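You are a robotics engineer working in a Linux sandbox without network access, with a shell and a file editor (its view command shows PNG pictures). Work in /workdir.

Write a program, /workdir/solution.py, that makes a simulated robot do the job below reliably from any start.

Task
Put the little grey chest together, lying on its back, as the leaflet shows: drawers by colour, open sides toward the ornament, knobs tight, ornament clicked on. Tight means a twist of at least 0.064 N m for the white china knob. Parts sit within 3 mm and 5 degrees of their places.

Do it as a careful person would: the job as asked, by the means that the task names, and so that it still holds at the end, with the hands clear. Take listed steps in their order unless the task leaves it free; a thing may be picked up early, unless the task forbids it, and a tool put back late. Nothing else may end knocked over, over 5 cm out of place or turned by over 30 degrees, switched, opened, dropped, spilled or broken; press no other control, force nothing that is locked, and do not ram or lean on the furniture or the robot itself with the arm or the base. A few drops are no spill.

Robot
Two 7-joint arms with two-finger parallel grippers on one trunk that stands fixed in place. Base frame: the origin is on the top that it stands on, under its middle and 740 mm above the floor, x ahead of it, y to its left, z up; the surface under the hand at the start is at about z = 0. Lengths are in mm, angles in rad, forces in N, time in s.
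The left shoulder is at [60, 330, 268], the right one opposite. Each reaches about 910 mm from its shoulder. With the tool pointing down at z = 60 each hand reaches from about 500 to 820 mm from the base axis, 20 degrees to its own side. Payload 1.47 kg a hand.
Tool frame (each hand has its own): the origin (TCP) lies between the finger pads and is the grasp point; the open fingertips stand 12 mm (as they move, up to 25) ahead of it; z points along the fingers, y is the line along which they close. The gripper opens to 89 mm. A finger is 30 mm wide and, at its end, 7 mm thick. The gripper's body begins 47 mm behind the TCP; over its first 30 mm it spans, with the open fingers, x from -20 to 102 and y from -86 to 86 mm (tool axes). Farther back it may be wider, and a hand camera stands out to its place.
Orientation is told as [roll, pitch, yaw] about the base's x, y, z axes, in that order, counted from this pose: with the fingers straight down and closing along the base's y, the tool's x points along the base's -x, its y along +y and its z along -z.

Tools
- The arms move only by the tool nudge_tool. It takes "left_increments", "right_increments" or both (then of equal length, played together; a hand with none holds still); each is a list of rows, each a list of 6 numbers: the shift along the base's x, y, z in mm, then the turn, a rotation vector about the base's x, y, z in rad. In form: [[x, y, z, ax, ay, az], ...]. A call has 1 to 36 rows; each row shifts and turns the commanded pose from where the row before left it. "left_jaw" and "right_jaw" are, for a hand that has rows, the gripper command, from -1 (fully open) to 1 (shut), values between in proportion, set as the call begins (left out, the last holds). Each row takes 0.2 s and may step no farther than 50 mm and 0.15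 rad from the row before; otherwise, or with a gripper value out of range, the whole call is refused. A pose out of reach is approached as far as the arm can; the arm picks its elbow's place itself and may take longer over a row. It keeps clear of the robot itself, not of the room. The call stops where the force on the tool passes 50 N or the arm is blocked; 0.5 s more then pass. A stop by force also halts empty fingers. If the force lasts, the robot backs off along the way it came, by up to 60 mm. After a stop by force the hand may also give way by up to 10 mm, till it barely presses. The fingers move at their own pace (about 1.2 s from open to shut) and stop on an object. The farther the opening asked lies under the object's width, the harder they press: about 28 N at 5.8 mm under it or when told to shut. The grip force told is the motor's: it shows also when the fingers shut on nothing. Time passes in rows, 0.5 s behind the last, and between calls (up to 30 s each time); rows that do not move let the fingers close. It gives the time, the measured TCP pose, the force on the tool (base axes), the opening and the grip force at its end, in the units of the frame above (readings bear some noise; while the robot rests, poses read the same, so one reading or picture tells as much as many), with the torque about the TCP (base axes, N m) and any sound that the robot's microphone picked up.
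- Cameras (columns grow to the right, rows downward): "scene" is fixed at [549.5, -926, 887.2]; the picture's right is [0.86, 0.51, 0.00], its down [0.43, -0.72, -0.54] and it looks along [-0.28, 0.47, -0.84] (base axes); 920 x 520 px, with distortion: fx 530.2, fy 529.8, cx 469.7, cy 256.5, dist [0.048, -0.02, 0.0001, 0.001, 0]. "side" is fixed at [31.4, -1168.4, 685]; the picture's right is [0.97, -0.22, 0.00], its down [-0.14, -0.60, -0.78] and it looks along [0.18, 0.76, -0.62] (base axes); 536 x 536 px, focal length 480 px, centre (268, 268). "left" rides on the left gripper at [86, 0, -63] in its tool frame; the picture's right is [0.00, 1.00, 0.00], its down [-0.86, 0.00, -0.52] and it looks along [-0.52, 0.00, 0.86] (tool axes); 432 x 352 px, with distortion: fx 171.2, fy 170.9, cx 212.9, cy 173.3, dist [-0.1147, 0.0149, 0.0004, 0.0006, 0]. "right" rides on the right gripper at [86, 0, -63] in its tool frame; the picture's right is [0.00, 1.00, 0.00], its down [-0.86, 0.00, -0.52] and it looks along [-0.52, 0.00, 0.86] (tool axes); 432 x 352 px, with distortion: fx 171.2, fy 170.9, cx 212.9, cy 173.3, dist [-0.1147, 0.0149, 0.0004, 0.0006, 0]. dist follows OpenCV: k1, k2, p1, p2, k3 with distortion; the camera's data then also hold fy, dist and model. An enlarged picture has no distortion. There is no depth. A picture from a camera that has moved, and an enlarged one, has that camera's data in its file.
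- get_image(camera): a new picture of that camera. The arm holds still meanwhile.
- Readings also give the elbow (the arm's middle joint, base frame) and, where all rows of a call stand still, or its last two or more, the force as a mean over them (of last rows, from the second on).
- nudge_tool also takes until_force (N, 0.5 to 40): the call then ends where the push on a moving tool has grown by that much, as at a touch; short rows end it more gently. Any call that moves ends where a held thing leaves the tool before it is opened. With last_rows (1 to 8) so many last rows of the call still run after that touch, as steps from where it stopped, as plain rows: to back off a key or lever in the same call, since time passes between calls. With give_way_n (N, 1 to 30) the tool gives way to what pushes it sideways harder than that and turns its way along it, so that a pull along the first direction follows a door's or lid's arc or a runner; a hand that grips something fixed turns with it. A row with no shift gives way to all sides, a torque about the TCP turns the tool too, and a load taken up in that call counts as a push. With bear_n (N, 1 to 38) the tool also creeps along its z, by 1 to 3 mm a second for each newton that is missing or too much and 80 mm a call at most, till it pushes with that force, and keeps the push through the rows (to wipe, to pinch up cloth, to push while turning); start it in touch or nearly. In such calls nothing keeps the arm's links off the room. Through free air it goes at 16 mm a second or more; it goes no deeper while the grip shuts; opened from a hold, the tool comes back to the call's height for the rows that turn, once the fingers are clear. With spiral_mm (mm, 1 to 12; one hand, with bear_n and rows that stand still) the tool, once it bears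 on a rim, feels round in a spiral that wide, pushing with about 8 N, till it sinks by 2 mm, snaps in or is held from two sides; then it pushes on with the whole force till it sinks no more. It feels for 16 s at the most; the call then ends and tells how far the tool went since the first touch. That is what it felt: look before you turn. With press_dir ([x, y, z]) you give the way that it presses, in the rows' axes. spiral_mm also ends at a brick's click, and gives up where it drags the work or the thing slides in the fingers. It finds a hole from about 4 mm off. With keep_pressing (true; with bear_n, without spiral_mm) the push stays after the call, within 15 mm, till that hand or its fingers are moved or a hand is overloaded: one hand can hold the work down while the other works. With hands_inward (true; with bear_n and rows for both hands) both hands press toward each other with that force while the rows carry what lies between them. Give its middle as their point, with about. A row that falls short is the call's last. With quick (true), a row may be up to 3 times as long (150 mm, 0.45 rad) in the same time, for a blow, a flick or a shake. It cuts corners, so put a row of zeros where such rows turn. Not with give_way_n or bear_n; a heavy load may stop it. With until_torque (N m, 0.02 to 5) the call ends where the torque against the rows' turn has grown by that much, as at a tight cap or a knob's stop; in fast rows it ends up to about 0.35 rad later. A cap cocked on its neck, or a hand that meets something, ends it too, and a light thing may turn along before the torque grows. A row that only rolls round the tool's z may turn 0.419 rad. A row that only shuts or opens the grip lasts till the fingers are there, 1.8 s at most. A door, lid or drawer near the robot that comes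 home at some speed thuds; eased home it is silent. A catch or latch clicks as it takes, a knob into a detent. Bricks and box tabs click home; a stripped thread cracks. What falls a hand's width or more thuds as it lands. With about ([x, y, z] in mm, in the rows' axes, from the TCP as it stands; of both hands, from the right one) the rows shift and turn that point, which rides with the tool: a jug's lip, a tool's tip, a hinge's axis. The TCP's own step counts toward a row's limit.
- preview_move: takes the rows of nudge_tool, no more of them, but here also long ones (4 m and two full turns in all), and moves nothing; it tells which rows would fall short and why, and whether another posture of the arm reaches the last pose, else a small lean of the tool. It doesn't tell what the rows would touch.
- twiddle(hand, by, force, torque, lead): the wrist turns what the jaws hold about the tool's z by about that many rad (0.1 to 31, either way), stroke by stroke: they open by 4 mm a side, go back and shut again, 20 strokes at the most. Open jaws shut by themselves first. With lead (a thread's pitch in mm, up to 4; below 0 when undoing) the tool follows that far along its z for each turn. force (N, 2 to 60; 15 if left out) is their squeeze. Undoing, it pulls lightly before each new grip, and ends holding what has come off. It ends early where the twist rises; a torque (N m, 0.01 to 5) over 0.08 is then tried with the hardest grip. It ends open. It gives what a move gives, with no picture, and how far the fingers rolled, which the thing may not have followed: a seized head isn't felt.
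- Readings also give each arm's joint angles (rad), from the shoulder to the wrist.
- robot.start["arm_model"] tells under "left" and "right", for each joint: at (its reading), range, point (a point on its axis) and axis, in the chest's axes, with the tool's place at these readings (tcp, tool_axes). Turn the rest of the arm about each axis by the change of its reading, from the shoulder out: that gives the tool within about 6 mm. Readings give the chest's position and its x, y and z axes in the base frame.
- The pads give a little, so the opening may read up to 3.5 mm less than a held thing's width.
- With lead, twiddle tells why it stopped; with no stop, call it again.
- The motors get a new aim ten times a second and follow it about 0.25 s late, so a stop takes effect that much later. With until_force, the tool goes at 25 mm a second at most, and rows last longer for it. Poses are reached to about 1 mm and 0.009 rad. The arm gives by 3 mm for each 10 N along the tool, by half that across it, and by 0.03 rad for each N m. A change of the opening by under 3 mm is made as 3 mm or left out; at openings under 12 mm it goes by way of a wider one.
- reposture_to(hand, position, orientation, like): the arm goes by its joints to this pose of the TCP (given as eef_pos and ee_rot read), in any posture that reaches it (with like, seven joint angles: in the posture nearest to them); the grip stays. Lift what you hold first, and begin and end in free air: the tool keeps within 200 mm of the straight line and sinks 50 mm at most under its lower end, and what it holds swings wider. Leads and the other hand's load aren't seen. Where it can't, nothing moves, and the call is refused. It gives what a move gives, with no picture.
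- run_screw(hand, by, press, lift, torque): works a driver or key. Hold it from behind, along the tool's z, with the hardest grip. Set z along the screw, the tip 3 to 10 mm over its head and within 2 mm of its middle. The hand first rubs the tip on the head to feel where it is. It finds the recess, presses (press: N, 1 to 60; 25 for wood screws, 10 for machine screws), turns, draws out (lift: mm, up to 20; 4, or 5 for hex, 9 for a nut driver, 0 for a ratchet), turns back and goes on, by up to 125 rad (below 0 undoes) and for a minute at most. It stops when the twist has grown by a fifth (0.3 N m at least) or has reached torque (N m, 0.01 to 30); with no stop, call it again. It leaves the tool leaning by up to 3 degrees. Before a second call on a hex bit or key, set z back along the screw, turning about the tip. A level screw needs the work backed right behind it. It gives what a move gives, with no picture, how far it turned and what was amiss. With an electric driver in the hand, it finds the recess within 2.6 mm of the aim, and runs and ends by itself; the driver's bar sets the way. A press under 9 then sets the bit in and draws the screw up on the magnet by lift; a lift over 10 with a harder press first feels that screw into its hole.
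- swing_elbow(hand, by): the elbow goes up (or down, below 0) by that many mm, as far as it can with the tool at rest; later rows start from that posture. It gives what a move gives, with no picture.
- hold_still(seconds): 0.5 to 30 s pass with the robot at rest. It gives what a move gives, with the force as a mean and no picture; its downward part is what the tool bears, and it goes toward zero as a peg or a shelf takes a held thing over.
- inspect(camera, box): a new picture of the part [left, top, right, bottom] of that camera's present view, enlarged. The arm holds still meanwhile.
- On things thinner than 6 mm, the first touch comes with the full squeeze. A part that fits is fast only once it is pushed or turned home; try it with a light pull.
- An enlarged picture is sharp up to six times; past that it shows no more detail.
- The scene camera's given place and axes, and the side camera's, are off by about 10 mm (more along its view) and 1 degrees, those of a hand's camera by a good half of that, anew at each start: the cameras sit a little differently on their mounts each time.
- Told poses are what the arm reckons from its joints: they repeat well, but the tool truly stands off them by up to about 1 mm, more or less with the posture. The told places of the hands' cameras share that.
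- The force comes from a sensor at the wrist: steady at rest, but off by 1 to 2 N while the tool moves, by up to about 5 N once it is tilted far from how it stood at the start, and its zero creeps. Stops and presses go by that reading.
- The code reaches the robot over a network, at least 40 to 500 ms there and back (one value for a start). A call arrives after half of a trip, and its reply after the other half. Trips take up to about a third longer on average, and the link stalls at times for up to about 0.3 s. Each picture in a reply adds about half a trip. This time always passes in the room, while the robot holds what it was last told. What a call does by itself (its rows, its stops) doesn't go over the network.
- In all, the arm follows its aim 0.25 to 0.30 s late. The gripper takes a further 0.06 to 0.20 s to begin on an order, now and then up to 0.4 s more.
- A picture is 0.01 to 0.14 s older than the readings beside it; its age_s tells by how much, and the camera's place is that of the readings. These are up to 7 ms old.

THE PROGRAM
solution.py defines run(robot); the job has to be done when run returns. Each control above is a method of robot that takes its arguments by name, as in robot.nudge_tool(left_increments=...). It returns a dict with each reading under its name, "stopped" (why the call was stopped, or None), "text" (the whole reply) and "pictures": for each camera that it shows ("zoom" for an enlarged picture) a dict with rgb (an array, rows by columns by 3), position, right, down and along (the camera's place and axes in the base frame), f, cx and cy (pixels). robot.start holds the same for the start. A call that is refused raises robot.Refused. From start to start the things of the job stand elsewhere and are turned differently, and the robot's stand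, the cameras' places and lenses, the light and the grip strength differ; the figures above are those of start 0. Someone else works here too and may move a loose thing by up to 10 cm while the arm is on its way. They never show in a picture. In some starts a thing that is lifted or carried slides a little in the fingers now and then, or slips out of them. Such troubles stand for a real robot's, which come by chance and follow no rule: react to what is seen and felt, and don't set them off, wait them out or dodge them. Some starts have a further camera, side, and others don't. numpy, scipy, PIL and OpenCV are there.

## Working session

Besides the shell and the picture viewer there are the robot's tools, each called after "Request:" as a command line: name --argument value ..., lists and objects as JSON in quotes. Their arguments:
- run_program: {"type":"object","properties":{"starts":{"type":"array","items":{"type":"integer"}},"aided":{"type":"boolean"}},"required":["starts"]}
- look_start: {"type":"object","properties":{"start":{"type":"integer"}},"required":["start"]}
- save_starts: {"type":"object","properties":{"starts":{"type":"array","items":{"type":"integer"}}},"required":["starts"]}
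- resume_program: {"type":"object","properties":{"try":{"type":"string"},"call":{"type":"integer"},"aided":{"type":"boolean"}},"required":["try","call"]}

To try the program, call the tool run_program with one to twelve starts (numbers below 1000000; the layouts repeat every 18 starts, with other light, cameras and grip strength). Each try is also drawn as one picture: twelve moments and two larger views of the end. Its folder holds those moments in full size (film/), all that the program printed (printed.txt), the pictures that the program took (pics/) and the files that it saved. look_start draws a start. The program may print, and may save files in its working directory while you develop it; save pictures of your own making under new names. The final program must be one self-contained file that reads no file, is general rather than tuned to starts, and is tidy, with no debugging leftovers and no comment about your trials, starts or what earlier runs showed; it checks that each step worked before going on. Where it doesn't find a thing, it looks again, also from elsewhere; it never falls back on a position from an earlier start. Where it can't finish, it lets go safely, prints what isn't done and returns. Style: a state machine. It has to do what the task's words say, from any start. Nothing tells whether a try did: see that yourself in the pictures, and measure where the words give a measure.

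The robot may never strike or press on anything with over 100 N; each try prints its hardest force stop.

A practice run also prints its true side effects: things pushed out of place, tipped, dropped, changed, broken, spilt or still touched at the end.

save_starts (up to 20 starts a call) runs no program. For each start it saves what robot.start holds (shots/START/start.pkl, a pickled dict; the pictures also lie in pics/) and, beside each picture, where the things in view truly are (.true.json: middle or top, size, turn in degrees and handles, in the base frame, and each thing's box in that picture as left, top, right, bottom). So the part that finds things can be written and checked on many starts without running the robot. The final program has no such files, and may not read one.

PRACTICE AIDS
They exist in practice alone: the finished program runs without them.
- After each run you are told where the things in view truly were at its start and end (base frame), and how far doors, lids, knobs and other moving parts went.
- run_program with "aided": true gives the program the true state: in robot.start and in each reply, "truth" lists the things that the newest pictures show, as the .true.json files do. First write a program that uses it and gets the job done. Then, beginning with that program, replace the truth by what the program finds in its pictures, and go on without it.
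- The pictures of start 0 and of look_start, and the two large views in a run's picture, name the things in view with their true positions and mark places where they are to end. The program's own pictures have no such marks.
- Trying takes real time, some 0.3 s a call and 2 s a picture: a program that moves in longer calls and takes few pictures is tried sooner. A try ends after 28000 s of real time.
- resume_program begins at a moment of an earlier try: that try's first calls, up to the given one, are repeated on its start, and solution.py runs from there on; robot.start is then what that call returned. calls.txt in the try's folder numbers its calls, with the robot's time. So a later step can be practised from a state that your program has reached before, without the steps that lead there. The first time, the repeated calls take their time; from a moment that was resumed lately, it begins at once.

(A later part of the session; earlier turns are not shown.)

```bash
cd /workdir && cat src/35_fit.py src/37_tumbled.py src/40_bench.py
```

```text
# ---------------------------------------------------------------- fitting a shape to its edges

STANDING = np.array([7, 7, 1.5, 0.004, 0.004, 0.14])    # how far off a standing thing's guessed pose may be
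MOUNT_SLACK = np.array([6, 6, 12, 0.015, 0.015, 0.015])
POSE_SLACK = np.array([0.3, 0.3, 0.3, 0.001, 0.001, 0.001])


def hidden(points, eye, shape):
    """Which points, given in a shape's frame, the shape hides from the eye."""
    if not len(shape.lines):
        steps = points[:, None] + np.arange(2.0, 30)[:, None] * unit(eye - points)[:, None]
        head = shape.rounds[0][::72]
        reach = np.interp(steps[..., 2], head[:, 2], head[:, 0] - 0.3, left=-1, right=-1)
        return (np.hypot(steps[..., 0], steps[..., 1]) < reach).any(axis=1)
    ray = np.where(abs(eye - points) < 1e-9, 1e-9, eye - points)
    covered = np.zeros(len(points), bool)
    for low, high in shape.boxes:
        one, other = (low + 0.2 - points) / ray, (high - 0.2 - points) / ray
        enters, leaves = np.minimum(one, other).max(axis=1), np.maximum(one, other).min(axis=1)
        covered |= (leaves > np.maximum(enters, 0)) & (enters < 1)
    return covered


def spread_along(path, pixels, least):
    """Points along a path, five pixels apart in the picture."""
    run = np.r_[0, np.cumsum(np.linalg.norm(np.diff(pixels, axis=0), axis=1))]
    count = int(np.clip(run[-1] / 5, least, 250)) if run[-1] > 4 else 0
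    marks = (np.arange(count) + 0.5) * run[-1] / max(count, 1)
    return np.stack([np.interp(marks, run, values) for values in path.T], axis=1)


def outline(view, camera, shape, pose, others):
    """Points on a shape's visible edges, in its frame, and the edges' directions there."""
    eye = put(inverse(pose), camera[:3, 3])
    points, tangents = [], []
    paths = np.linspace(shape.lines[:, 0], shape.lines[:, 1], 9, axis=1)
    for path, pixels in zip(paths, view.pixels(put(pose, paths), camera)):
        points.append(spread_along(path, pixels, 3))
        tangents.append(np.tile(unit(path[-1] - path[0]), (len(points[-1]), 1)))
    for body in shape.rounds:
        pixels = view.pixels(put(pose, body), camera).astype(np.float32)
        loop = cv2.convexHull(pixels, returnPoints=False).ravel()
        loop = np.r_[loop, loop[0]]
        points.append(spread_along(body[loop], pixels[loop], 10))
        tangents.append(unit(np.roll(points[-1], -1, axis=0) - np.roll(points[-1], 1, axis=0)))
    points, tangents = np.vstack(points), np.vstack(tangents)
    places = put(pose, points)
    seen = view.sees(places, 5) & ~hidden(points, eye, shape)
    for other, other_pose in others:
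        back = inverse(other_pose)
        seen &= ~hidden(put(back, places), put(back, camera[:3, 3]), other)
    return points[seen], tangents[seen]


class Edges:
    """A shape's edges as one view should show them, and how they move with each small change."""

    def __init__(self, view, camera, shape, pose, others, hinge):
        self.view = view
        points, tangents = outline(view, camera, shape, pose, others)
        places = put(pose, points)
        self.pixels = view.pixels(places, camera)
        slopes = np.stack([view.pixels(places + 0.01 * axis, camera) - self.pixels for axis in np.eye(3)], axis=2) * 100
        self.along = unit(np.einsum("nij,nj->ni", slopes, tangents @ pose[:3, :3].T))
        self.across = self.along[:, ::-1] * [-1, 1]
        pull = np.einsum("ni,nij->nj", self.across, slopes)
        self.scale = np.linalg.norm(pull, axis=1)
        self.by_pose, self.by_camera = self.slope(places, pull, hinge), -self.slope(places, pull, camera)

    def slope(self, places, pull, axes):
        """Pixels for each mm along and rad about these axes; a slope too faint to be trusted is left out."""
        local = pull @ axes[:3, :3]
        local[abs(local) < 0.12 * self.scale[:, None]] = 0
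        return np.hstack([local, np.cross(put(inverse(axes), places), local)])

    def strength(self, offsets):
        """The picture's contrast across each edge, at these offsets in pixels from it."""
        line = self.pixels[:, None] + self.across[:, None] * offsets[..., None]
        change = 0
        for aside in (-1.5, 0, 1.5):
            at = line + aside * self.along[:, None]
            for axis, gradient in enumerate(self.view.gradients):
                change = change + self.view.sample(at, gradient, cv2.INTER_CUBIC) * self.across[:, axis, None, None]
        return np.linalg.norm(change, axis=2) / (3 * self.view.grain)

    def nearest(self, reach):
        """The offset of the likeliest true edge within so many mm, and how clear that edge is."""
        span = np.maximum(reach * self.scale, 2.0)[:, None]
        steps = np.linspace(-1, 1, 25)
        contrast = self.strength(span * steps)
        peaks = (contrast[:, 1:-1] > contrast[:, :-2]) & (contrast[:, 1:-1] >= contrast[:, 2:])
        merit = np.sqrt(contrast[:, 1:-1]) * peaks * np.exp(-1.5 * steps[1:-1] ** 2)
        best, each = merit.argmax(axis=1) + 1, np.arange(len(contrast))
        before, at, after = (contrast[each, best + k] for k in (-1, 0, 1))
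        fraction = np.clip(0.5 * (before - after) / np.minimum(before - 2 * at + after, -1e-9), -1, 1)
        return span[:, 0] * (steps[best] + fraction / 12), np.clip(at / 2 - 0.5, 0, 1) * (merit.max(axis=1) > 0)


def twist(change):
    return frame(change[:3], turn(change[3:]))


def best_shift(all_edges, slack, levers):
    """Tries a grid of shifts and turns in the three loosest directions and returns the best one."""
    extent = slack * np.r_[1, 1, 1, levers]
    loose = [i for i in np.argsort(-extent)[:3] if extent[i] > 2]
    grid = np.zeros((15 ** len(loose), 6))
    grid[:, loose] = np.array(list(itertools.product(np.linspace(-1.4, 1.4, 15), repeat=len(loose)))) * slack[loose]
    reach, merit = 2.5 * extent.max(), np.zeros(len(grid))
    for edges in all_edges:
        contrast = edges.strength(edges.scale[:, None] * np.linspace(-reach, reach, 121))
        peaks = (contrast >= ndimage.maximum_filter1d(contrast, 3, axis=1)) * np.clip(contrast / 4 - 0.25, 0, 1)
        peaks = np.minimum(ndimage.gaussian_filter1d(peaks, 3.5, axis=1) * 8.8, 1)
        some = np.arange(len(peaks))[::len(peaks) // 400 + 1]
        moved = grid @ (edges.by_pose[some] / edges.scale[some, None]).T
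        merit += peaks[some, np.clip(np.rint(moved / reach * 60 + 60), 0, 120).astype(int)].sum(axis=1)
    return grid[np.argmax(merit * (1 - 0.01 * ((grid / slack) ** 2).sum(axis=1)))]


@dataclass
class Fit:
    pose: np.ndarray
    support: float = 0.0       # the share of the visible edges, upright and level alike, that the pictures bear out
    count: int = 0             # how many edge points were visible
    mount: np.ndarray = None

    @property
    def evidence(self):
        return (self.support - 0.45) * self.count


def fit(views, shape, guess, slack=STANDING, others=(), hinge=None, calibrate=False):
    """Moves a shape from a guess till its edges lie on those in the views.

    `slack` tells how far it may shift along and turn about the axes of `hinge`.
    With `calibrate`, the mount of the views' camera is fitted too.
    """
    hinge = frame(put(guess, shape.middle)) if hinge is None else hinge
    held = inverse(hinge) @ guess
    spread = np.concatenate([slack] + ([MOUNT_SLACK] + [POSE_SLACK] * len(views) if calibrate else []))
    state = np.zeros(len(spread))
    spokes = put(held, shape.corners) - put(held, shape.middle)
    levers = np.linalg.norm(np.cross(spokes[:, None], np.eye(3)), axis=2).max(axis=0)

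    def edges_now():
        moved, found = hinge @ twist(state[:6]), []
        for i, view in enumerate(views):
            camera = view.pose @ twist(state[6:12] + state[12 + 6 * i:18 + 6 * i]) if calibrate else view.pose
            edges = Edges(view, camera, shape, moved @ held, others, moved)
            edges.index = i
            found += [edges] if len(edges.pixels) >= 6 else []
        return found

    state[:6] = best_shift(edges_now(), slack, levers) if not calibrate else 0
    result = Fit(guess)
    for reach in (12, 12, 4, 3, 2, 1.5, 1, 1) if calibrate else (2.5, 1.5, 1, 0.8):
        slopes, offsets, clear, noise, all_edges = [], [], [], [], edges_now()
        for edges in all_edges:
            slope = np.zeros((len(edges.pixels), len(state)))
            slope[:, :6] = edges.by_pose
            if calibrate:
                slope[:, 6:12] = slope[:, 12 + 6 * edges.index:18 + 6 * edges.index] = edges.by_camera
            slopes.append(slope)
            if reach > 10:
                offsets.append(edges.by_pose @ best_shift([edges], STANDING * [1.3, 1.3, 1, 1, 1, 0.4], levers))
                clear.append(np.ones(len(slope)))
            else:
                for found, value in zip((offsets, clear), edges.nearest(reach)):
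                    found.append(value)
            noise.append(np.hypot(0.35, 0.12 * edges.scale))
        if not slopes:
            return Fit(guess)
        slope, offset, clear, noise = np.vstack(slopes), *map(np.concatenate, (offsets, clear, noise))
        borne = np.minimum(2 * clear, 1) * (abs(offset) < 2.5 * noise)
        upright = np.concatenate([abs(edges.across[:, 0]) > 0.7 for edges in all_edges])
        support = np.average(borne, weights=np.where(upright, (~upright).sum(), upright.sum()) + 3)
        step = np.zeros(len(state))
        for _ in range(6):
            weight = 0.2 * clear / noise ** 2 / (1 + ((offset - slope @ step) / (noise * (1 + reach))) ** 2) ** 2
            normal = slope.T @ (slope * weight[:, None]) + np.diag(spread ** -2.0)
            step = np.linalg.solve(normal, slope.T @ (weight * offset) - state / spread ** 2)
        state += step
        result = Fit(hinge @ twist(state[:6]) @ held, support, len(borne))
    result.mount = views[0].mount @ twist(state[6:12]) if calibrate else None
    return result


# ---------------------------------------------------------------- a thing that may lie anyhow

SQUARE = np.vstack([np.linspace(a, b, 6, endpoint=False) for a, b in chain((1, 1), (-1, 1), (-1, -1), (1, -1), (1, 1))])
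FACES = np.array([np.roll(np.c_[np.ones(len(SQUARE)), SQUARE], axis, axis=1) for axis in range(3)])


class Silhouette:
    """Where a view shows a colour, leaving out what the robot or other things may hide."""

    def __init__(self, view, colour, place, others):
        gain = likeness(np.log(view.image + 3) - table_tone(view), colour) - 0.5
        gain *= np.kron(view.range > norm(place - view.pose[:3, 3]), np.ones((4, 4)))[:view.size[1], :view.size[0]]
        for shape, pose in others:
            points = put(pose, shape.balls()[:, :3])
            if norm(points.mean(axis=0) - place) < 260 and view.sees(points).any():
                hull, covered = cv2.convexHull(np.rint(view.pixels(points)).astype(np.int32)), np.zeros(gain.shape)
                covered = cv2.polylines(cv2.fillConvexPoly(covered, hull, 1), [hull], True, 1, 2) > 0
                alike = colour == "wood" and shape in (LONG_DIVIDER, SHORT_DIVIDER)
                gain[covered] = 0 if alike else np.maximum(gain[covered], -0.15)
        gain[[0, -1]] = 0
        self.view, self.sums = view, np.float32(np.cumsum(gain, axis=1) - gain / 2)

    def overlap(self, half, places, rotations):
        """For boxes in many poses, how many more pixels they cover with the colour than without it.

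        By Green's theorem the sum over a face is that of the rows' running sums along its rim.
        """
        eye = np.einsum("nji,nj->ni", rotations, self.view.pose[:3, 3] - places)
        side = np.sign(eye) * (abs(eye) > half)
        rims = (FACES * half * side[..., None, None]).reshape(len(places), -1, 3) @ rotations.transpose(0, 2, 1)
        pixels = self.view.pixels(rims + places[:, None]).reshape(-1, len(SQUARE), 2)
        onward = np.roll(pixels, 1, axis=1)
        sums = self.view.sample((pixels + onward) / 2, self.sums) * (onward - pixels)[..., 1]
        return (sums.sum(axis=1).reshape(-1, 3) * side).sum(axis=1)


def likely_poses(views, shape, colour, place, others):
    """The poses near a place in which a shape's box best covers the colour in these views, the best first."""
    silhouettes = [Silhouette(view, colour, place, others) for view in views]
    half, chance, count, trials = shape.half, np.random.default_rng(0), 60, 30
    reach, pile = 35 + 0.5 * half.max(), 75 if half.min() < 5 else 28   # a board may lie across other things
    places, rotations = place + chance.normal(0, reach / 6, (count, 3)), Rotation.random(count, 0).as_matrix()
    for scale in np.geomspace(1, 0.03, 40):
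        steps = chance.normal(0, scale, (count, trials, 6)) * (chance.random((count, trials, 6)) < 0.5)
        steps[:, 0] = 0
        steps = steps.reshape(-1, 6)
        rotations = np.repeat(rotations, trials, axis=0)
        places = np.repeat(places, trials, axis=0) + np.einsum("nij,nj->ni", rotations, 16 * steps[:, :3])
        rotations = rotations @ Rotation.from_rotvec(25 * steps[:, 3:] / shape.levers).as_matrix()
        lying = abs(rotations[:, 2]) @ half
        places[:, :2] = np.clip(places[:, :2], place[:2] - reach, place[:2] + reach)
        places[:, 2] = np.clip(places[:, 2], lying - 2, lying + pile)
        scores = sum(silhouette.overlap(half, places, rotations) for silhouette in silhouettes)
        best = scores.reshape(count, trials).argmax(axis=1) + np.arange(count) * trials
        places, rotations, scores = places[best], rotations[best], scores[best]
    return [(scores[i], frame(places[i], rotations[i]) @ frame(-shape.middle)) for i in np.argsort(-scores)]


def inside(points, things, margin):
    """Whether any of the points lies in the box round one of the things."""
    return any((abs(put(inverse(pose), points) - shape.middle) < shape.half + margin).all(axis=-1).any()
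               for shape, pose in things)


def fit_anyhow(wide, close, shape, colour, guess, others):
    """Fits a shape that lies near a guess in any pose: first to its colour in wide views, then to its edges."""
    found, distinct = likely_poses(wide, shape, colour, put(guess, shape.middle), others), [guess]
    for score, pose in found:
        spans = (put(pose, shape.corners)[:, None] - put(other, shape.corners) for other in distinct)
        if score > 0.85 * found[0][0] and all(np.linalg.norm(span, axis=2).min(axis=1).max() > 5 for span in spans):
            distinct.append(pose)

    def varied(pose, changes):
        return [pose @ frame(shape.middle) @ twist(change) @ frame(-shape.middle) for change in changes]

    def refit(views, poses, slack):
        fits = [fit(views, shape, pose, slack * step, others, pose @ frame(shape.middle)) for pose in poses]
        fits = sorted(fits, key=lambda one: (inside(put(one.pose, shape.middle), solid, 2), -one.evidence))
        note("   anyhow", len(distinct), [(round(one.support, 2), round(one.evidence), one.pose[2, :3].round(1).tolist()) for one in fits[:4]])  #DEV
        return fits

    solid = [thing for thing in others if thing[0] in (LONG_DIVIDER, SHORT_DIVIDER)]
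    step = np.r_[1, 1, 1, 1 / shape.levers]
    flips, jolts = math.pi * np.eye(6)[[3, 4, 5]], np.random.default_rng(0).normal(0, 3, (8, 6)) * step
    fits = refit(wide, [flipped for pose in distinct[:7] for flipped in [pose] + varied(pose, flips)], 3)
    fits = refit(wide, [one.pose for one in fits[:6]] + varied(fits[0].pose, jolts), 3)
    fits = refit(wide + close, [one.pose for one in fits[:3]] + varied(fits[0].pose, flips), 2.1)
    return refit(wide + close, [fits[0].pose], 1)[0]


# ---------------------------------------------------------------- what is known of the bench

NEARLY = STANDING * [1, 1, 0.3, 0.5, 0.5, 0.4]          # for a thing that has been seen before
PUSHED = STANDING * [1.5, 1.5, 0.3, 1, 1, 1]            # for a thing that may have been pushed a little
FIRM = STANDING * [0.15, 0.15, 0.5, 0.4, 0.4, 0.06]     # for a thing whose pose is all but known
IN_CELL = np.array([0.8, 0.8, 0.2, 0.001, 0.001, 0.015])    # for a drawer in the chest


def region_round(pose, reach):
    return np.clip(pose[:2, 3] + [[-reach], [reach]], *TABLE)


def nearest_views(views, shape, pose, count=3):
    middle = put(pose, [shape.middle])
    showing = [view for view in views if view.sees(middle, 12)[0]]
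    return sorted(showing, key=lambda view: norm(view.pose[:3, 3] - middle[0]))[:count]


class Bench:
    """Where the chest and its parts were last seen."""

    def __init__(self, bases):
        self.bases = bases
        self.chest = None
        self.parts = leaflet()
        self.rack = None
        self.floor_plan = self.bare = None

    def assembly(self, without=None):
        return joined([(CHEST, np.eye(4))] + [(part.kind.shape, part.seat) for part in self.parts
                                              if part.seated and part is not without])

    def loose(self, without=None):
        return [(RACK, self.rack)] * (self.rack is not None) + [
            (part.kind.shape, part.pose) for part in self.parts
            if not part.seated and part.pose is not None and part is not without]

    def things(self, without=None):
        return ([] if self.chest is None else [(self.assembly(without), self.chest)]) + self.loose(without)

    def find_chest(self, views, region=TABLE):
        """Looks for the chest in these views and tells whether it is there."""
        shape = self.assembly()
        found = Plan(views, RIM, region, 4).match(CHEST, np.eye(4), "grey", np.arange(0, math.tau, 0.08), 3)
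        fits = [fit(nearest_views(views, shape, pose, 1), shape, pose, STANDING * [1.5, 1.5, 3, 1, 1, 0.5])
                for score, pose in found if score > 0.75 * found[0][0]]
        best = max(fits, key=lambda one: one.support, default=None)
        note("   chest", np.array([s for s, _ in found]), np.array([f.support for f in fits]))  #DEV
        if best and best.support > 0.5:
            self.chest = slid(np.eye(4), best.pose)
        return bool(best and best.support > 0.5)

    def taken(self, place, part):
        """Whether a place lies within the outline of the chest, of another part or of an arm's base."""
        for shape, pose in self.things(part):
            local = put(inverse(pose), place)[:2]
            if shape is not RACK and (abs(local - shape.middle[:2]) < shape.half[:2] + 8).all():
                return True
        return any(norm((place - base)[:2]) < 80 for base in self.bases)

    def best_fit(self, part, views, guess, slack=STANDING, sure=False):
        """Fits a part near a guess; unless `sure`, it tries each way round that looks alike from above."""
        upright, middle = guess[2, 2] > 0.99, frame(put(guess, part.kind.shape.middle))
        count = 1 if sure else (4 if part.kind is DRAWERS else 1) if upright else 2
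        guesses = [middle @ flat(0, 0, 0, k * math.tau / count) @ inverse(middle) @ guess for k in range(count)]
        slack = slack if upright else np.maximum(slack, [0, 0, 1.5, 0.04, 0.04, 0])
        fits = [(fit(views, part.kind.shape, pose, slack, self.things(part)), pose) for pose in guesses]
        best, pose = max(fits, key=lambda one: one[0].evidence)
        best.pose = slid(pose, best.pose)
        return best

    def candidates(self, part, views, region, rests, plans, if_taken):
        """The places where these views may show a loose part in one of these rests, as (score, fit), the best first.

        `plans` keeps the views' last plan by its height. Where another thing lies, a score is multiplied by `if_taken`.
        """
        kind, shape, found = part.kind, part.kind.shape, []
        for rest in rests:
            top = round(put(rest, np.vstack(shape.pieces()[kind is DRAWERS:]))[:, 2].max() - 3 * (kind is KNOBS))
            if top not in plans:
                plans.clear()
                plans[top] = Plan(views, top, region)
            yaws = [0] if kind is KNOBS and abs(rest[2, 2]) > 0.99 else np.arange(0, math.pi, 4 / shape.high[0])
            for score, pose in plans[top].match(shape, rest, part.colour, yaws, 14):
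                place = put(pose, shape.middle)
                score *= ramp(-norm(place - self.chest[:3, 3]), -1500, -450)
                score *= if_taken if self.taken(place, part) else 1
                found += [(score, pose, place)] if score > 0.4 else []
        found.sort(key=lambda one: -one[0])
        while found:
            alike = [one for one in found if norm((one[2] - found[0][2])[:2]) < 28]
            found = [one for one in found if not any(one is other for other in alike)]
            fits = [self.best_fit(part, nearest_views(views, shape, pose), pose) for _, pose, _ in alike]
            note("   find", part.name, [(round(a[0], 2), round(f.support, 2), f.count, f.pose[2, :3].round(1).tolist()) for a, f in zip(alike, fits)])  #DEV
            yield alike[0][0], max(fits, key=lambda one: one.evidence + 0.06 * one.count * (one.pose[2, 2] > 0.99))

    def find(self, part, views, region, rests, plans):
        """Looks in these views for a loose part that lies in one of these rests, and tells whether it is there."""
        for score, best in self.candidates(part, views, region, rests, plans, 0):
            if best.support > max(0.3, 1.05 - score) and not self.taken(put(best.pose, part.kind.shape.middle), part):
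                part.pose = best.pose
                return True
        return False

    def make_out(self, part, wide, close, guess):
        """Finds just how a part lies near a guess, from wide and enlarged views, and tells whether it is there."""
        kind, shape, others = part.kind, part.kind.shape, self.things(part)
        place = put(guess, shape.middle)
        if kind is KNOBS:
            guesses = [flat(*place[:2], 0, yaw) @ rest for rest in kind.all_rests()
                       for yaw in ALL_ROUND[:1 if abs(rest[2, 2]) > 0.99 else 6]]
            fits = [self.best_fit(part, wide + close, pose, STANDING * [0.6, 0.6, 1, 1, 1, 1.5]) for pose in guesses]
            note("   knob", [(round(one.support, 2), round(one.evidence), one.pose[2, :3].round(1).tolist()) for one in sorted(fits, key=lambda one: -one.evidence)[:4]])  #DEV
            best = max(fits, key=lambda one: one.evidence)
        else:
            best = fit_anyhow(wide, close, shape, part.colour, guess, others)
            place, rest = put(best.pose, shape.middle), shape.lying(kind.nearest_rest(best.pose)[0])
            resting = slid(flat(*place[:2], 0, yaw_of(best.pose @ inverse(rest))) @ rest, best.pose)
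            best.pose = resting if apart(resting, best.pose, 60) < 3 else best.pose
        twins = [thing for thing in others if thing[0] is shape]
        if best.support < 0.52 or inside(put(best.pose, shape.middle), twins, -2):
            return False
        part.pose = best.pose
        return True

    def fit_rack(self, views, guesses):
        """Fits the rack near the best of these guesses, if the views bear that out."""
        others = [thing for thing in self.things() if thing[0] is not RACK]
        fits = [fit(nearest_views(views, RACK, pose, 4), RACK, pose, PUSHED, others) for pose in guesses]
        best = max(fits, key=lambda one: one.evidence)
        note("   rack", np.array([one.support for one in fits]), difference(best.pose, guesses[0]).round(2))  #DEV
        if best.support > 0.6:
            self.rack = slid(np.eye(4), best.pose)

    def follow_neighbours(self, part, views):
        """Fits anew what lies near a part, which may have pushed it as it fell."""
        if self.rack is not None and apart(self.rack, part.pose, 0) < 200:
            self.fit_rack(views, [self.rack])
        for other in self.parts:
            loose = other is not part and not other.seated and other.pose is not None
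            if loose and apart(other.pose, part.pose, 0) < 160:
                seen = self.best_fit(other, views, other.pose, PUSHED, sure=True)
                note("   neighbour", other.name, round(seen.support, 2), difference(seen.pose, other.pose).round(2))  #DEV
                other.pose = seen.pose if seen.support > 0.6 else other.pose

    def find_all(self, views):
        """Finds the parts as they are supplied, the rack under the dividers, and where the bench is bare."""
        plans = {}
        for part in self.parts:
            self.find(part, views, TABLE, part.kind.all_rests()[:1], plans)
        racked = [part.pose for part in self.parts if part.kind.stands and part.pose is not None]
        if racked:
            self.rack = flat(*np.mean(racked, axis=0)[:2, 3], 0, yaw_of(racked[0]))
            self.fit_rack(views, [self.rack @ frame(20 * k * Y) for k in range(len(racked) - 3, 4 - len(racked))])
        self.floor_plan = Plan(views, 0, TABLE, 5)
        bare = self.floor_plan.mean(lambda tones: likeness(tones, "table")) > 0.45
        self.bare = 5 * (ndimage.distance_transform_edt(bare) - ndimage.distance_transform_edt(~bare))
        self.floor_plan.layers = None  #DEV

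    def openness(self, points):
        """How far round each point the bench was bare at first; below zero where something lay."""
        cells = (points[:, :2] - self.floor_plan.origin) / self.floor_plan.cell
        return ndimage.map_coordinates(self.bare, cells.T[::-1], order=1, mode="nearest")

    def bare_under(self, balls):
        """Whether the bench was bare under those of these balls that hang low."""
        low = balls[balls[:, 2] - balls[:, 3] < 65]
        return (self.openness(low) > 0.4 * low[:, 3]).all()

    def free_spots(self):
        """The places that were bare for a good way round, those in easy reach first."""
        spots = self.floor_plan.places[::6, ::6][self.bare[::6, ::6] > 35]
        spots = spots[(abs(spots[:, 0] - 290) < 190) & (abs(spots[:, 1]) < 700)]
        return sorted(spots, key=lambda spot: norm(spot - [300, 0, 0]))
```

```bash
cd /workdir && cat src/50_plan.py src/55_crew.py
```

```text
# ---------------------------------------------------------------- choosing an arm and a grip

LEANS = (0, 0.3, -0.3, 0.55, -0.55, 0.8, -0.8, -1.05)
STEEPEST = 1.15     # the tool's greatest lean from straight down at the bench
MEETINGS = [((x, 0, 330), pitch) for x in (300, 380, 220) for pitch in (0, 0.6, -0.6)]    # for passing a part on
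DRAG = 40.0         # how far a part is drawn over the bench at a time


def grips(pose, holds, leans=(0,)):
    """The ways to take a part that lies in this pose, as (hold, the tool's pose in the part's frame)."""
    for hold, side, lean in itertools.product(holds, (1, -1), leans):
        across = side * pose[:3, :3] @ hold.across
        if abs(across[2]) < 0.8:
            along = unit(across[2] * across - Z)
            pinch = frame(put(pose, hold.centre), np.c_[np.cross(across, along), across, along] @ turn(Y * -lean))
            yield hold, inverse(pose) @ pinch @ frame(Z * (6 - fingertips_ahead(hold.width)))


def short_of_bench(pose, hold):
    """By how much the tool has to stay above a pose for its shut fingers to be 1 mm clear of the bench."""
    return max(0.0, 1 - lowest(carried(pose, hand_balls(hold.width))))


def at_entry(part, seat, twin=0.0):
    """A part's pose as it first meets a seat."""
    return seat @ flat(0, 0, part.kind.entry - part.seat[2, 3], twin)


@dataclass
class Errand:
    """How a part is to be taken, and where it then goes: into its seat, aside on the bench or to the other hand."""
    hold: Hold
    grip: np.ndarray
    pick: Reach
    rest: np.ndarray            # how the part can be laid on the bench in this grip
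    place: Reach = None
    twin: float = 0.0           # its turn in the seat
    aside: np.ndarray = None    # its pose on the bench
    onward: "Errand" = None     # what the other hand does with it

    @property
    def merit(self):
        """Room at both ends counts for it; turning the joints, above all rolling the forearm over, against."""
        return self.pick.merit + self.place.merit - abs(self.pick.joints - self.place.joints) @ [1, 1, 1, 1, 8, 1, 1]


class Planner:
    """Finds errands that the arms have room for."""

    def __init__(self, arms, bench):
        self.arms, self.bench = arms, bench
        self.parked = {arm: arm.solve(pointing_down(arm.base + 500 * heading(2.3 * arm.side) + 330 * Z,
                                                    2.3 * arm.side), 0.0) for arm in arms}
        self.failed = []    # reaches that the arm could not follow
        self.dragged = []   # the poses from which parts have been dragged, each with the shift

    def other(self, arm):
        return self.arms[arm is self.arms[0]]

    def room(self, arm, things):
        return Room(arm, self.other(arm), self.parked[self.other(arm)], things, self.bench.chest)

    def reach(self, room, goal, opening, beyond=(), like=0.0, rolls=Arm.ROLLS):
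        """Like Room.reach, but with the forearm's roll near `like`, and not in a way that has failed before."""
        nearby = [old for old in self.failed if old.arm is room.arm and apart(old.goal, goal, 0) < 25
                  and norm(old.goal[:3, 2] - goal[:3, 2]) < 0.2]
        rolls = [roll for roll in rolls[:5 if goal[2, 2] < -0.99 else None]
                 if sum(1 + (apart(old.goal, goal, 100) < 40) for old in nearby if abs(old.joints[4] - roll) < 1) < 2]
        reach = room.reach(goal, opening, beyond, sorted(rolls, key=lambda roll: abs(roll - like) > 2))
        if reach:
            reach.merit -= 15 * len(nearby)
        return reach

    def to_seat(self, part, errand, known=None):
        """The errand with the best way on into the part's seat, or None; `known` stores the ways by their turn."""
        room, like = self.room(errand.pick.arm, self.bench.loose(part)), errand.pick.joints[4]
        errands, known = [], {} if known is None else known
        rolls = Arm.ROLLS[:3 if part.kind is KNOBS else None]       # rolled over, the wrist has no room to screw
        for twin in part.kind.twins:
            goal = at_entry(part, self.bench.chest @ part.seat, twin) @ errand.grip
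            key = round(math.degrees(yaw_of(goal))) % 360, round(like)
            if key not in known:
                beyond = [shifted(goal, Z * max(part.seat[2, 3] - part.kind.entry, -55))]
                beyond += [beyond[0] @ flat(0, 0, 0, roll) for roll in (0.6, 1.2, 1.8, 2.5) if part.kind is KNOBS]
                known[key] = self.reach(room, goal, errand.hold.opening, beyond, like, rolls)
            errands += [replace(errand, place=known[key], twin=twin, aside=None)] if known[key] else []
        return max(errands, default=None, key=lambda one: one.merit)

    def straight(self, part, pose):
        """The best errand that takes a part from this pose right into its seat, or None."""
        errands = []
        for arm in self.arms:
            room, known = self.room(arm, self.bench.things(part)), {}
            for hold, grip in grips(np.eye(4), part.kind.holds):
                pick = lean_of(pose @ grip) < STEEPEST and self.reach(room, pose @ grip, hold.opening)
                errands.append(pick and self.to_seat(part, Errand(hold, grip, pick, np.eye(4)), known))
        return max(filter(None, errands), default=None, key=lambda one: one.merit)

    def takes(self, part, pose, left):
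        """Ways to take a part from a pose and lay it in a rest with so many turns left, the best first."""
        kind, found = part.kind, []
        rests = [kind.shape.lying(up) for up, turns in kind.rests if turns == left]
        for arm in self.arms:
            room, itself = self.room(arm, self.bench.things(part)), self.room(arm, [(kind.shape, pose)])
            for (hold, deepest), rest in itertools.product(grips(pose, kind.holds + kind.spare_holds, LEANS), rests):
                leans = np.array([lean_of(pose @ deepest), lean_of(rest @ deepest)])
                if abs(rest[2, :3] @ hold.across) > 0.15 or leans.max() > STEEPEST:
                    continue
                for back in (0, 2, 3.5, 5.5):
                    grip = deepest @ frame(-Z * back)
                    hand, fall = carried(pose @ grip, hand_balls(hold.opening)), short_of_bench(rest @ grip, hold)
                    pick = (short_of_bench(pose @ grip, hold) < 1 and fall < 6 and itself.gap(hand) > 1
                            and self.reach(room, pose @ grip, hold.opening))
                    if pick:
                        clutter = np.mean(np.clip(hand[:, 3] - self.bench.openness(hand), 0, 40) * (hand[:, 2] < 120))
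                        cost = 8 * leans @ leans + back + 2 * fall + 8 * (hold in kind.spare_holds) + clutter
                        found.append((cost - pick.merit, Errand(hold, grip, pick, rest)))
                        break
        return [errand for _, errand in sorted(found, key=lambda one: one[0])]

    def to_bench(self, part, errand):
        """The errand with a way on to a free spot, from which the part can be taken further, or None."""
        bench, room = self.bench, self.room(errand.pick.arm, self.bench.things(part))
        spots = [spot for spot in bench.free_spots() if min(norm(spot - base) for base in room.bases) > 230
                 and room.gap(np.array([[*spot[:2], 30, 0]])) > 55
                 and all(norm((old.goal[:3, 3] - spot)[:2]) > 80 for old in self.failed)]
        for spot in spots[:6] + spots[6:60:5]:
            errands = []
            for pose in (flat(*spot, yaw) @ errand.rest for yaw in np.arange(8) * math.tau / 8):
                balls = carried(pose, part.kind.shape.balls())
                if room.gap(balls) > 17 and bench.openness(balls).min() > 5:
                    goal = shifted(pose @ errand.grip, Z * short_of_bench(pose @ errand.grip, errand.hold))
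                    place = self.reach(room, goal, errand.hold.opening, like=errand.pick.joints[4])
                    if place and bench.bare_under(place.swept):
                        errands.append(replace(errand, place=place, aside=pose, onward=None))
            for best in sorted(errands, key=lambda one: -one.merit)[:3]:
                if self.leads_on(part, best.aside):
                    return best
        return None

    def leads_on(self, part, pose):
        """Whether a part that lies in this pose can be brought nearer to its seat."""
        turns = part.kind.nearest_rest(pose)[1]
        if not turns:
            return bool(self.straight(part, pose))
        return (any(errand.pick.merit > 5 for errand in self.takes(part, pose, turns - 1))
                or bool(self.detour(part, pose, turns, self.to_other_hand)))

    def to_other_hand(self, part, errand):
        """The errand with a way on to where the other hand can take the part over the right way round, or None."""
        giver, things, errands = errand.pick.arm, self.bench.things(part), []
        giving = carried(errand.grip, hand_balls(errand.hold.opening))
        for hold, grip in grips(np.eye(4), part.kind.holds):
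            if ball_gap(giving, carried(grip, hand_balls(hold.opening))) < 12:
                continue
            across = unit((errand.grip - grip)[:3, 2])
            down = unit((errand.grip + grip)[:3, 2] + 0.01 * grip[:3, 0])
            level = Rotation.align_vectors([-giver.side * Y, -Z], [across, down])[0].as_matrix()
            for spot, pitch in MEETINGS:
                pose = frame(spot, turn(Y * pitch) @ level) @ frame(-part.kind.shape.middle)
                place = self.reach(self.room(giver, things), pose @ errand.grip, errand.hold.opening,
                                   like=errand.pick.joints[4])
                waiting = place and giver.solve(place.goal, place.joints[4], place.joints)
                if waiting is not None:
                    pick = self.reach(Room(self.other(giver), giver, waiting, things, self.bench.chest),
                                      pose @ grip, hold.opening)
                    if pick:
                        errands.append(replace(errand, place=place, onward=Errand(hold, grip, pick, np.eye(4))))
        for best in sorted(errands, key=lambda one: -one.merit - one.onward.pick.merit)[:2]:
            onward = self.to_seat(part, best.onward) or self.to_bench(part, best.onward)
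            if onward:
                return replace(best, onward=onward)
        return None

    def detour(self, part, pose, left, way):
        """The best errand that takes a part from a pose and on by this way, with so many turns left, or None."""
        return next(filter(None, (way(part, errand) for errand in self.takes(part, pose, left)[:8])), None)

    def errand(self, part):
        """How to take a part to its seat or, failing that, as near to upright in the open as it can be brought."""
        errand, turns = self.straight(part, part.pose), max(part.kind.nearest_rest(part.pose)[1], 1)
        ways = [(0, self.to_bench), (turns, self.to_other_hand), (1, self.to_bench), (2, self.to_bench)]
        for left, way in ways[:None if not errand else 1 if errand.pick.merit < 5 else 0]:
            detour = self.detour(part, part.pose, left, way)
            if detour and (not errand or detour.pick.merit > errand.pick.merit + 15):
                return detour
        if not errand:
            self.failed.clear()
            raise Cramped(f"no hand has room to take the {part.name}")
        return errand

    def drag(self, part):
        """The best untried way to draw a part clear of its neighbours: the reach to just over it, and the shift."""
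        shape, pose, ways = part.kind.shape, part.pose, []
        axis = np.argmax(abs(pose[2, :3]) / shape.half)
        normal = pose[:3, axis] * np.sign(pose[2, axis])
        spot, balls = put(pose, shape.middle) + normal * shape.half[axis], carried(pose, shape.balls())
        level = bearing(np.cross(normal, Z) if normal[2] < 0.97 else pose[:3, axis - 1])
        rooms = [self.room(arm, self.bench.things(part)) for arm in self.arms]
        for room in rooms:
            room.trespass -= min(room.leaflet_gap(balls), 0)
        for shift in (DRAG * heading(level + k * math.tau / 8) for k in range(8)):
            corners, moved = put(pose, shape.corners) + shift, balls + np.r_[shift, 0]
            gaps = [room.gap(np.r_[corner, 0][None]) for corner in corners]
            merit = (np.minimum(gaps, 40).mean() + np.clip(self.bench.openness(corners), -40, 40).mean() / 2
                     + 2 * min(room.gap((balls + moved) / 2), 0) + min(room.leaflet_gap(moved), 30) / 2
                     - 2 * abs(normal @ shift)
                     - 100 * sum(apart(old, pose, 0) < 15 and norm(by - shift) < 20 for old, by in self.dragged))
            ways.append((merit, shift))
        goals = [pointing_down(spot + 16 * Z, level + side, lean) @ frame(-Z * fingertips_ahead(0))
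                 for side, lean in itertools.product(np.arange(4) * math.tau / 4, (0, 0.5, -0.5))]
        for _, shift in sorted(ways, key=lambda way: -way[0]):
            reaches = (self.reach(room, goal, 0, [shifted(goal, shift - 16 * Z)]) for goal in goals for room in rooms)
            best = max(filter(None, reaches), default=None, key=lambda reach: reach.merit - 20 * lean_of(reach.goal))
            if best:
                self.dragged.append((pose, shift))
                return best, shift
        raise Lost(f"no hand gets at the {part.name}")


# ---------------------------------------------------------------- looking and crossing

# From where a hand looks over its half of the bench: x, distance from the middle, side of its camera.
STATIONS = [(240, 580, math.pi), (380, 700, 0), (380, 380, 0), (380, 90, 0), (250, 130, math.pi)]


class Crew:
    """Both arms, with what they know of the bench: they take pictures and get about above it."""

    def __init__(self, robot):
        self.robot = robot
        self.arms = [Arm(robot, name) for name in ("left", "right")]
        self.bench = Bench([arm.base for arm in self.arms])
        self.planner = Planner(self.arms, self.bench)

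    def robot_balls(self):
        return np.vstack([arm.body() for arm in self.arms])

    def look(self, arm, masked=()):
        """A picture of a hand's camera, in which the robot and these further balls are left out."""
        picture = self.robot.get_image(camera=arm.name)["pictures"][arm.name]
        arm.view = View(picture, arm.mount, np.vstack([self.robot_balls(), *masked]))
        return arm.view

    def look_closely(self, arm, points):
        """Enlarged pictures of the part of the last one that shows these points; two if it is tall."""
        size, views = arm.view.size, []
        pixels = np.clip(arm.view.pixels(points), 0, size)
        low, high = pixels.min(axis=0), pixels.max(axis=0)
        width, height = (high - low) / size
        count = 2 if height > max(0.5, 1.5 * width) else 1
        half = size / 2 * np.clip(max(width, height / count), 0.18, 0.8)
        for k in range(count):
            middle = np.clip(low + (high - low) * [0.5, (k + 0.5) / count], half, size - half)
            box = np.rint(np.r_[middle - half, middle + half]).astype(int).tolist()
            picture = self.robot.inspect(camera=arm.name, box=box)["pictures"]["zoom"]
            views.append(View(picture, arm.mount, self.robot_balls()))
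        return views

    def look_from(self, arm, pose):
        """A picture with the tool in this pose, or None if the arm has no room for that."""
        joints = next((joints for joints in (arm.solve(pose, roll) for roll in Arm.ROLLS[:3])
                       if joints is not None), None)
        room = self.planner.room(arm, self.bench.things(arm.load))
        if joints is None or (room.gaps(joints, hand_balls(89)) < 15).any():
            return None
        self.park(self.planner.other(arm))
        try:
            self.cross(arm, joints, pose)
        except Blocked:
            return None
        return self.look(arm, carried(arm.pose, arm.load_balls()))

    def look_round(self, arm, place, sides):
        """Pictures of a place from close above, with the camera on these sides of it as seen from the arm's base."""
        toward = bearing(place - arm.base)
        easier = heading(toward) * np.sign(330 - norm((place - arm.base)[:2]))
        for side in toward + np.array(sides):
            poses = (shifted(pointing_down(place, side, lean) @ frame(-Z * 135),
                             25 * heading(side) + back * easier + 20 * Z * (back > 0))
                     for lean, back in itertools.product((0, 0.3), (0, 70, 140, 210)))
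            yield from itertools.islice(filter(None, (self.look_from(arm, pose) for pose in poses)), 1)

    def stations(self, arm):
        return [pointing_down((x, y * arm.side, 330), side) for x, y, side in STATIONS]

    def sweep(self, last):
        """Ever more pictures of the bench, beginning near a pose, each time with the region that they cover."""
        stations = sorted(((arm, pose) for arm in self.arms for pose in self.stations(arm)),
                          key=lambda station: norm(station[1][:3, 3] - last[:3, 3]))
        views = []
        for some, region in ((stations[:2], region_round(last, 260)), (stations[2:4], region_round(last, 400)),
                             (sorted(stations[4:], key=lambda station: station[1][1, 3]), TABLE)):
            views += filter(None, [self.look_from(*station) for station in some])
            yield views, region

    def rise(self, arm):
        """Takes a hand back up from the bench."""
        reach = arm.way_in
        if reach:
            sunk = reach.way_out @ (reach.near - arm.pose)[:3, 3]
            if sunk > 5:
                arm.move(shifted(arm.aim, sunk * reach.way_out), 14)
            if norm(reach.high[:3, 3] - arm.pose[:3, 3]) > 20:
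                arm.move(frame(reach.high[:3, 3], arm.aim[:3, :3]))
        arm.way_in = None

    def cross(self, arm, joints, goal=None):
        """Brings an arm to a posture high above the bench."""
        self.rise(arm)
        other = self.planner.other(arm)
        room = Room(arm, other, other.joints, self.bench.things(arm.load), self.bench.chest)
        balls = np.vstack([hand_balls(arm.width), arm.load_balls()])
        for passed in range(4):
            for way in itertools.islice(room.ways(joints, balls), passed, passed + 1):
                with suppress(self.robot.Refused, Astray):
                    for posture in way:
                        arm.reposture(posture, goal if posture is joints else None)
                    return
        raise Blocked(f"the {arm.name} arm finds no way across")

    def park(self, arm):
        if abs(arm.joints - self.planner.parked[arm]).max() > 0.3:
            self.cross(arm, self.planner.parked[arm])

    @contextmanager
    def following(self, reach):
        """Notes a reach as failed if the arm is blocked meanwhile."""
        try:
            yield
        except Blocked:
            self.planner.failed.append(reach)
            raise

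    def come_near(self, reach):
        """Brings a hand down to where it stands off from a pose."""
        arm, other = reach.arm, self.planner.other(reach.arm)
        if not other.load:
            self.park(other)
        with self.following(reach):
            self.cross(arm, reach.joints, reach.high)
            rows = [difference(b, a).tolist() for a, b in ((arm.aim, reach.near), (reach.near, reach.goal))]
            if self.robot.preview_move(**{f"{arm.name}_increments": rows}).get(f"{arm.name} hand would fall short"):
                raise Blocked(f"the {arm.name} arm cannot go down from this posture")
            arm.way_in = reach
            left = reach.high[:3, 3] - reach.near[:3, 3]
            if norm(left) > 70:
                arm.go(shifted(reach.near, 40 * unit(left)))
            if norm(left) > 15:
                arm.go(reach.near, 10, until_force=15)
```

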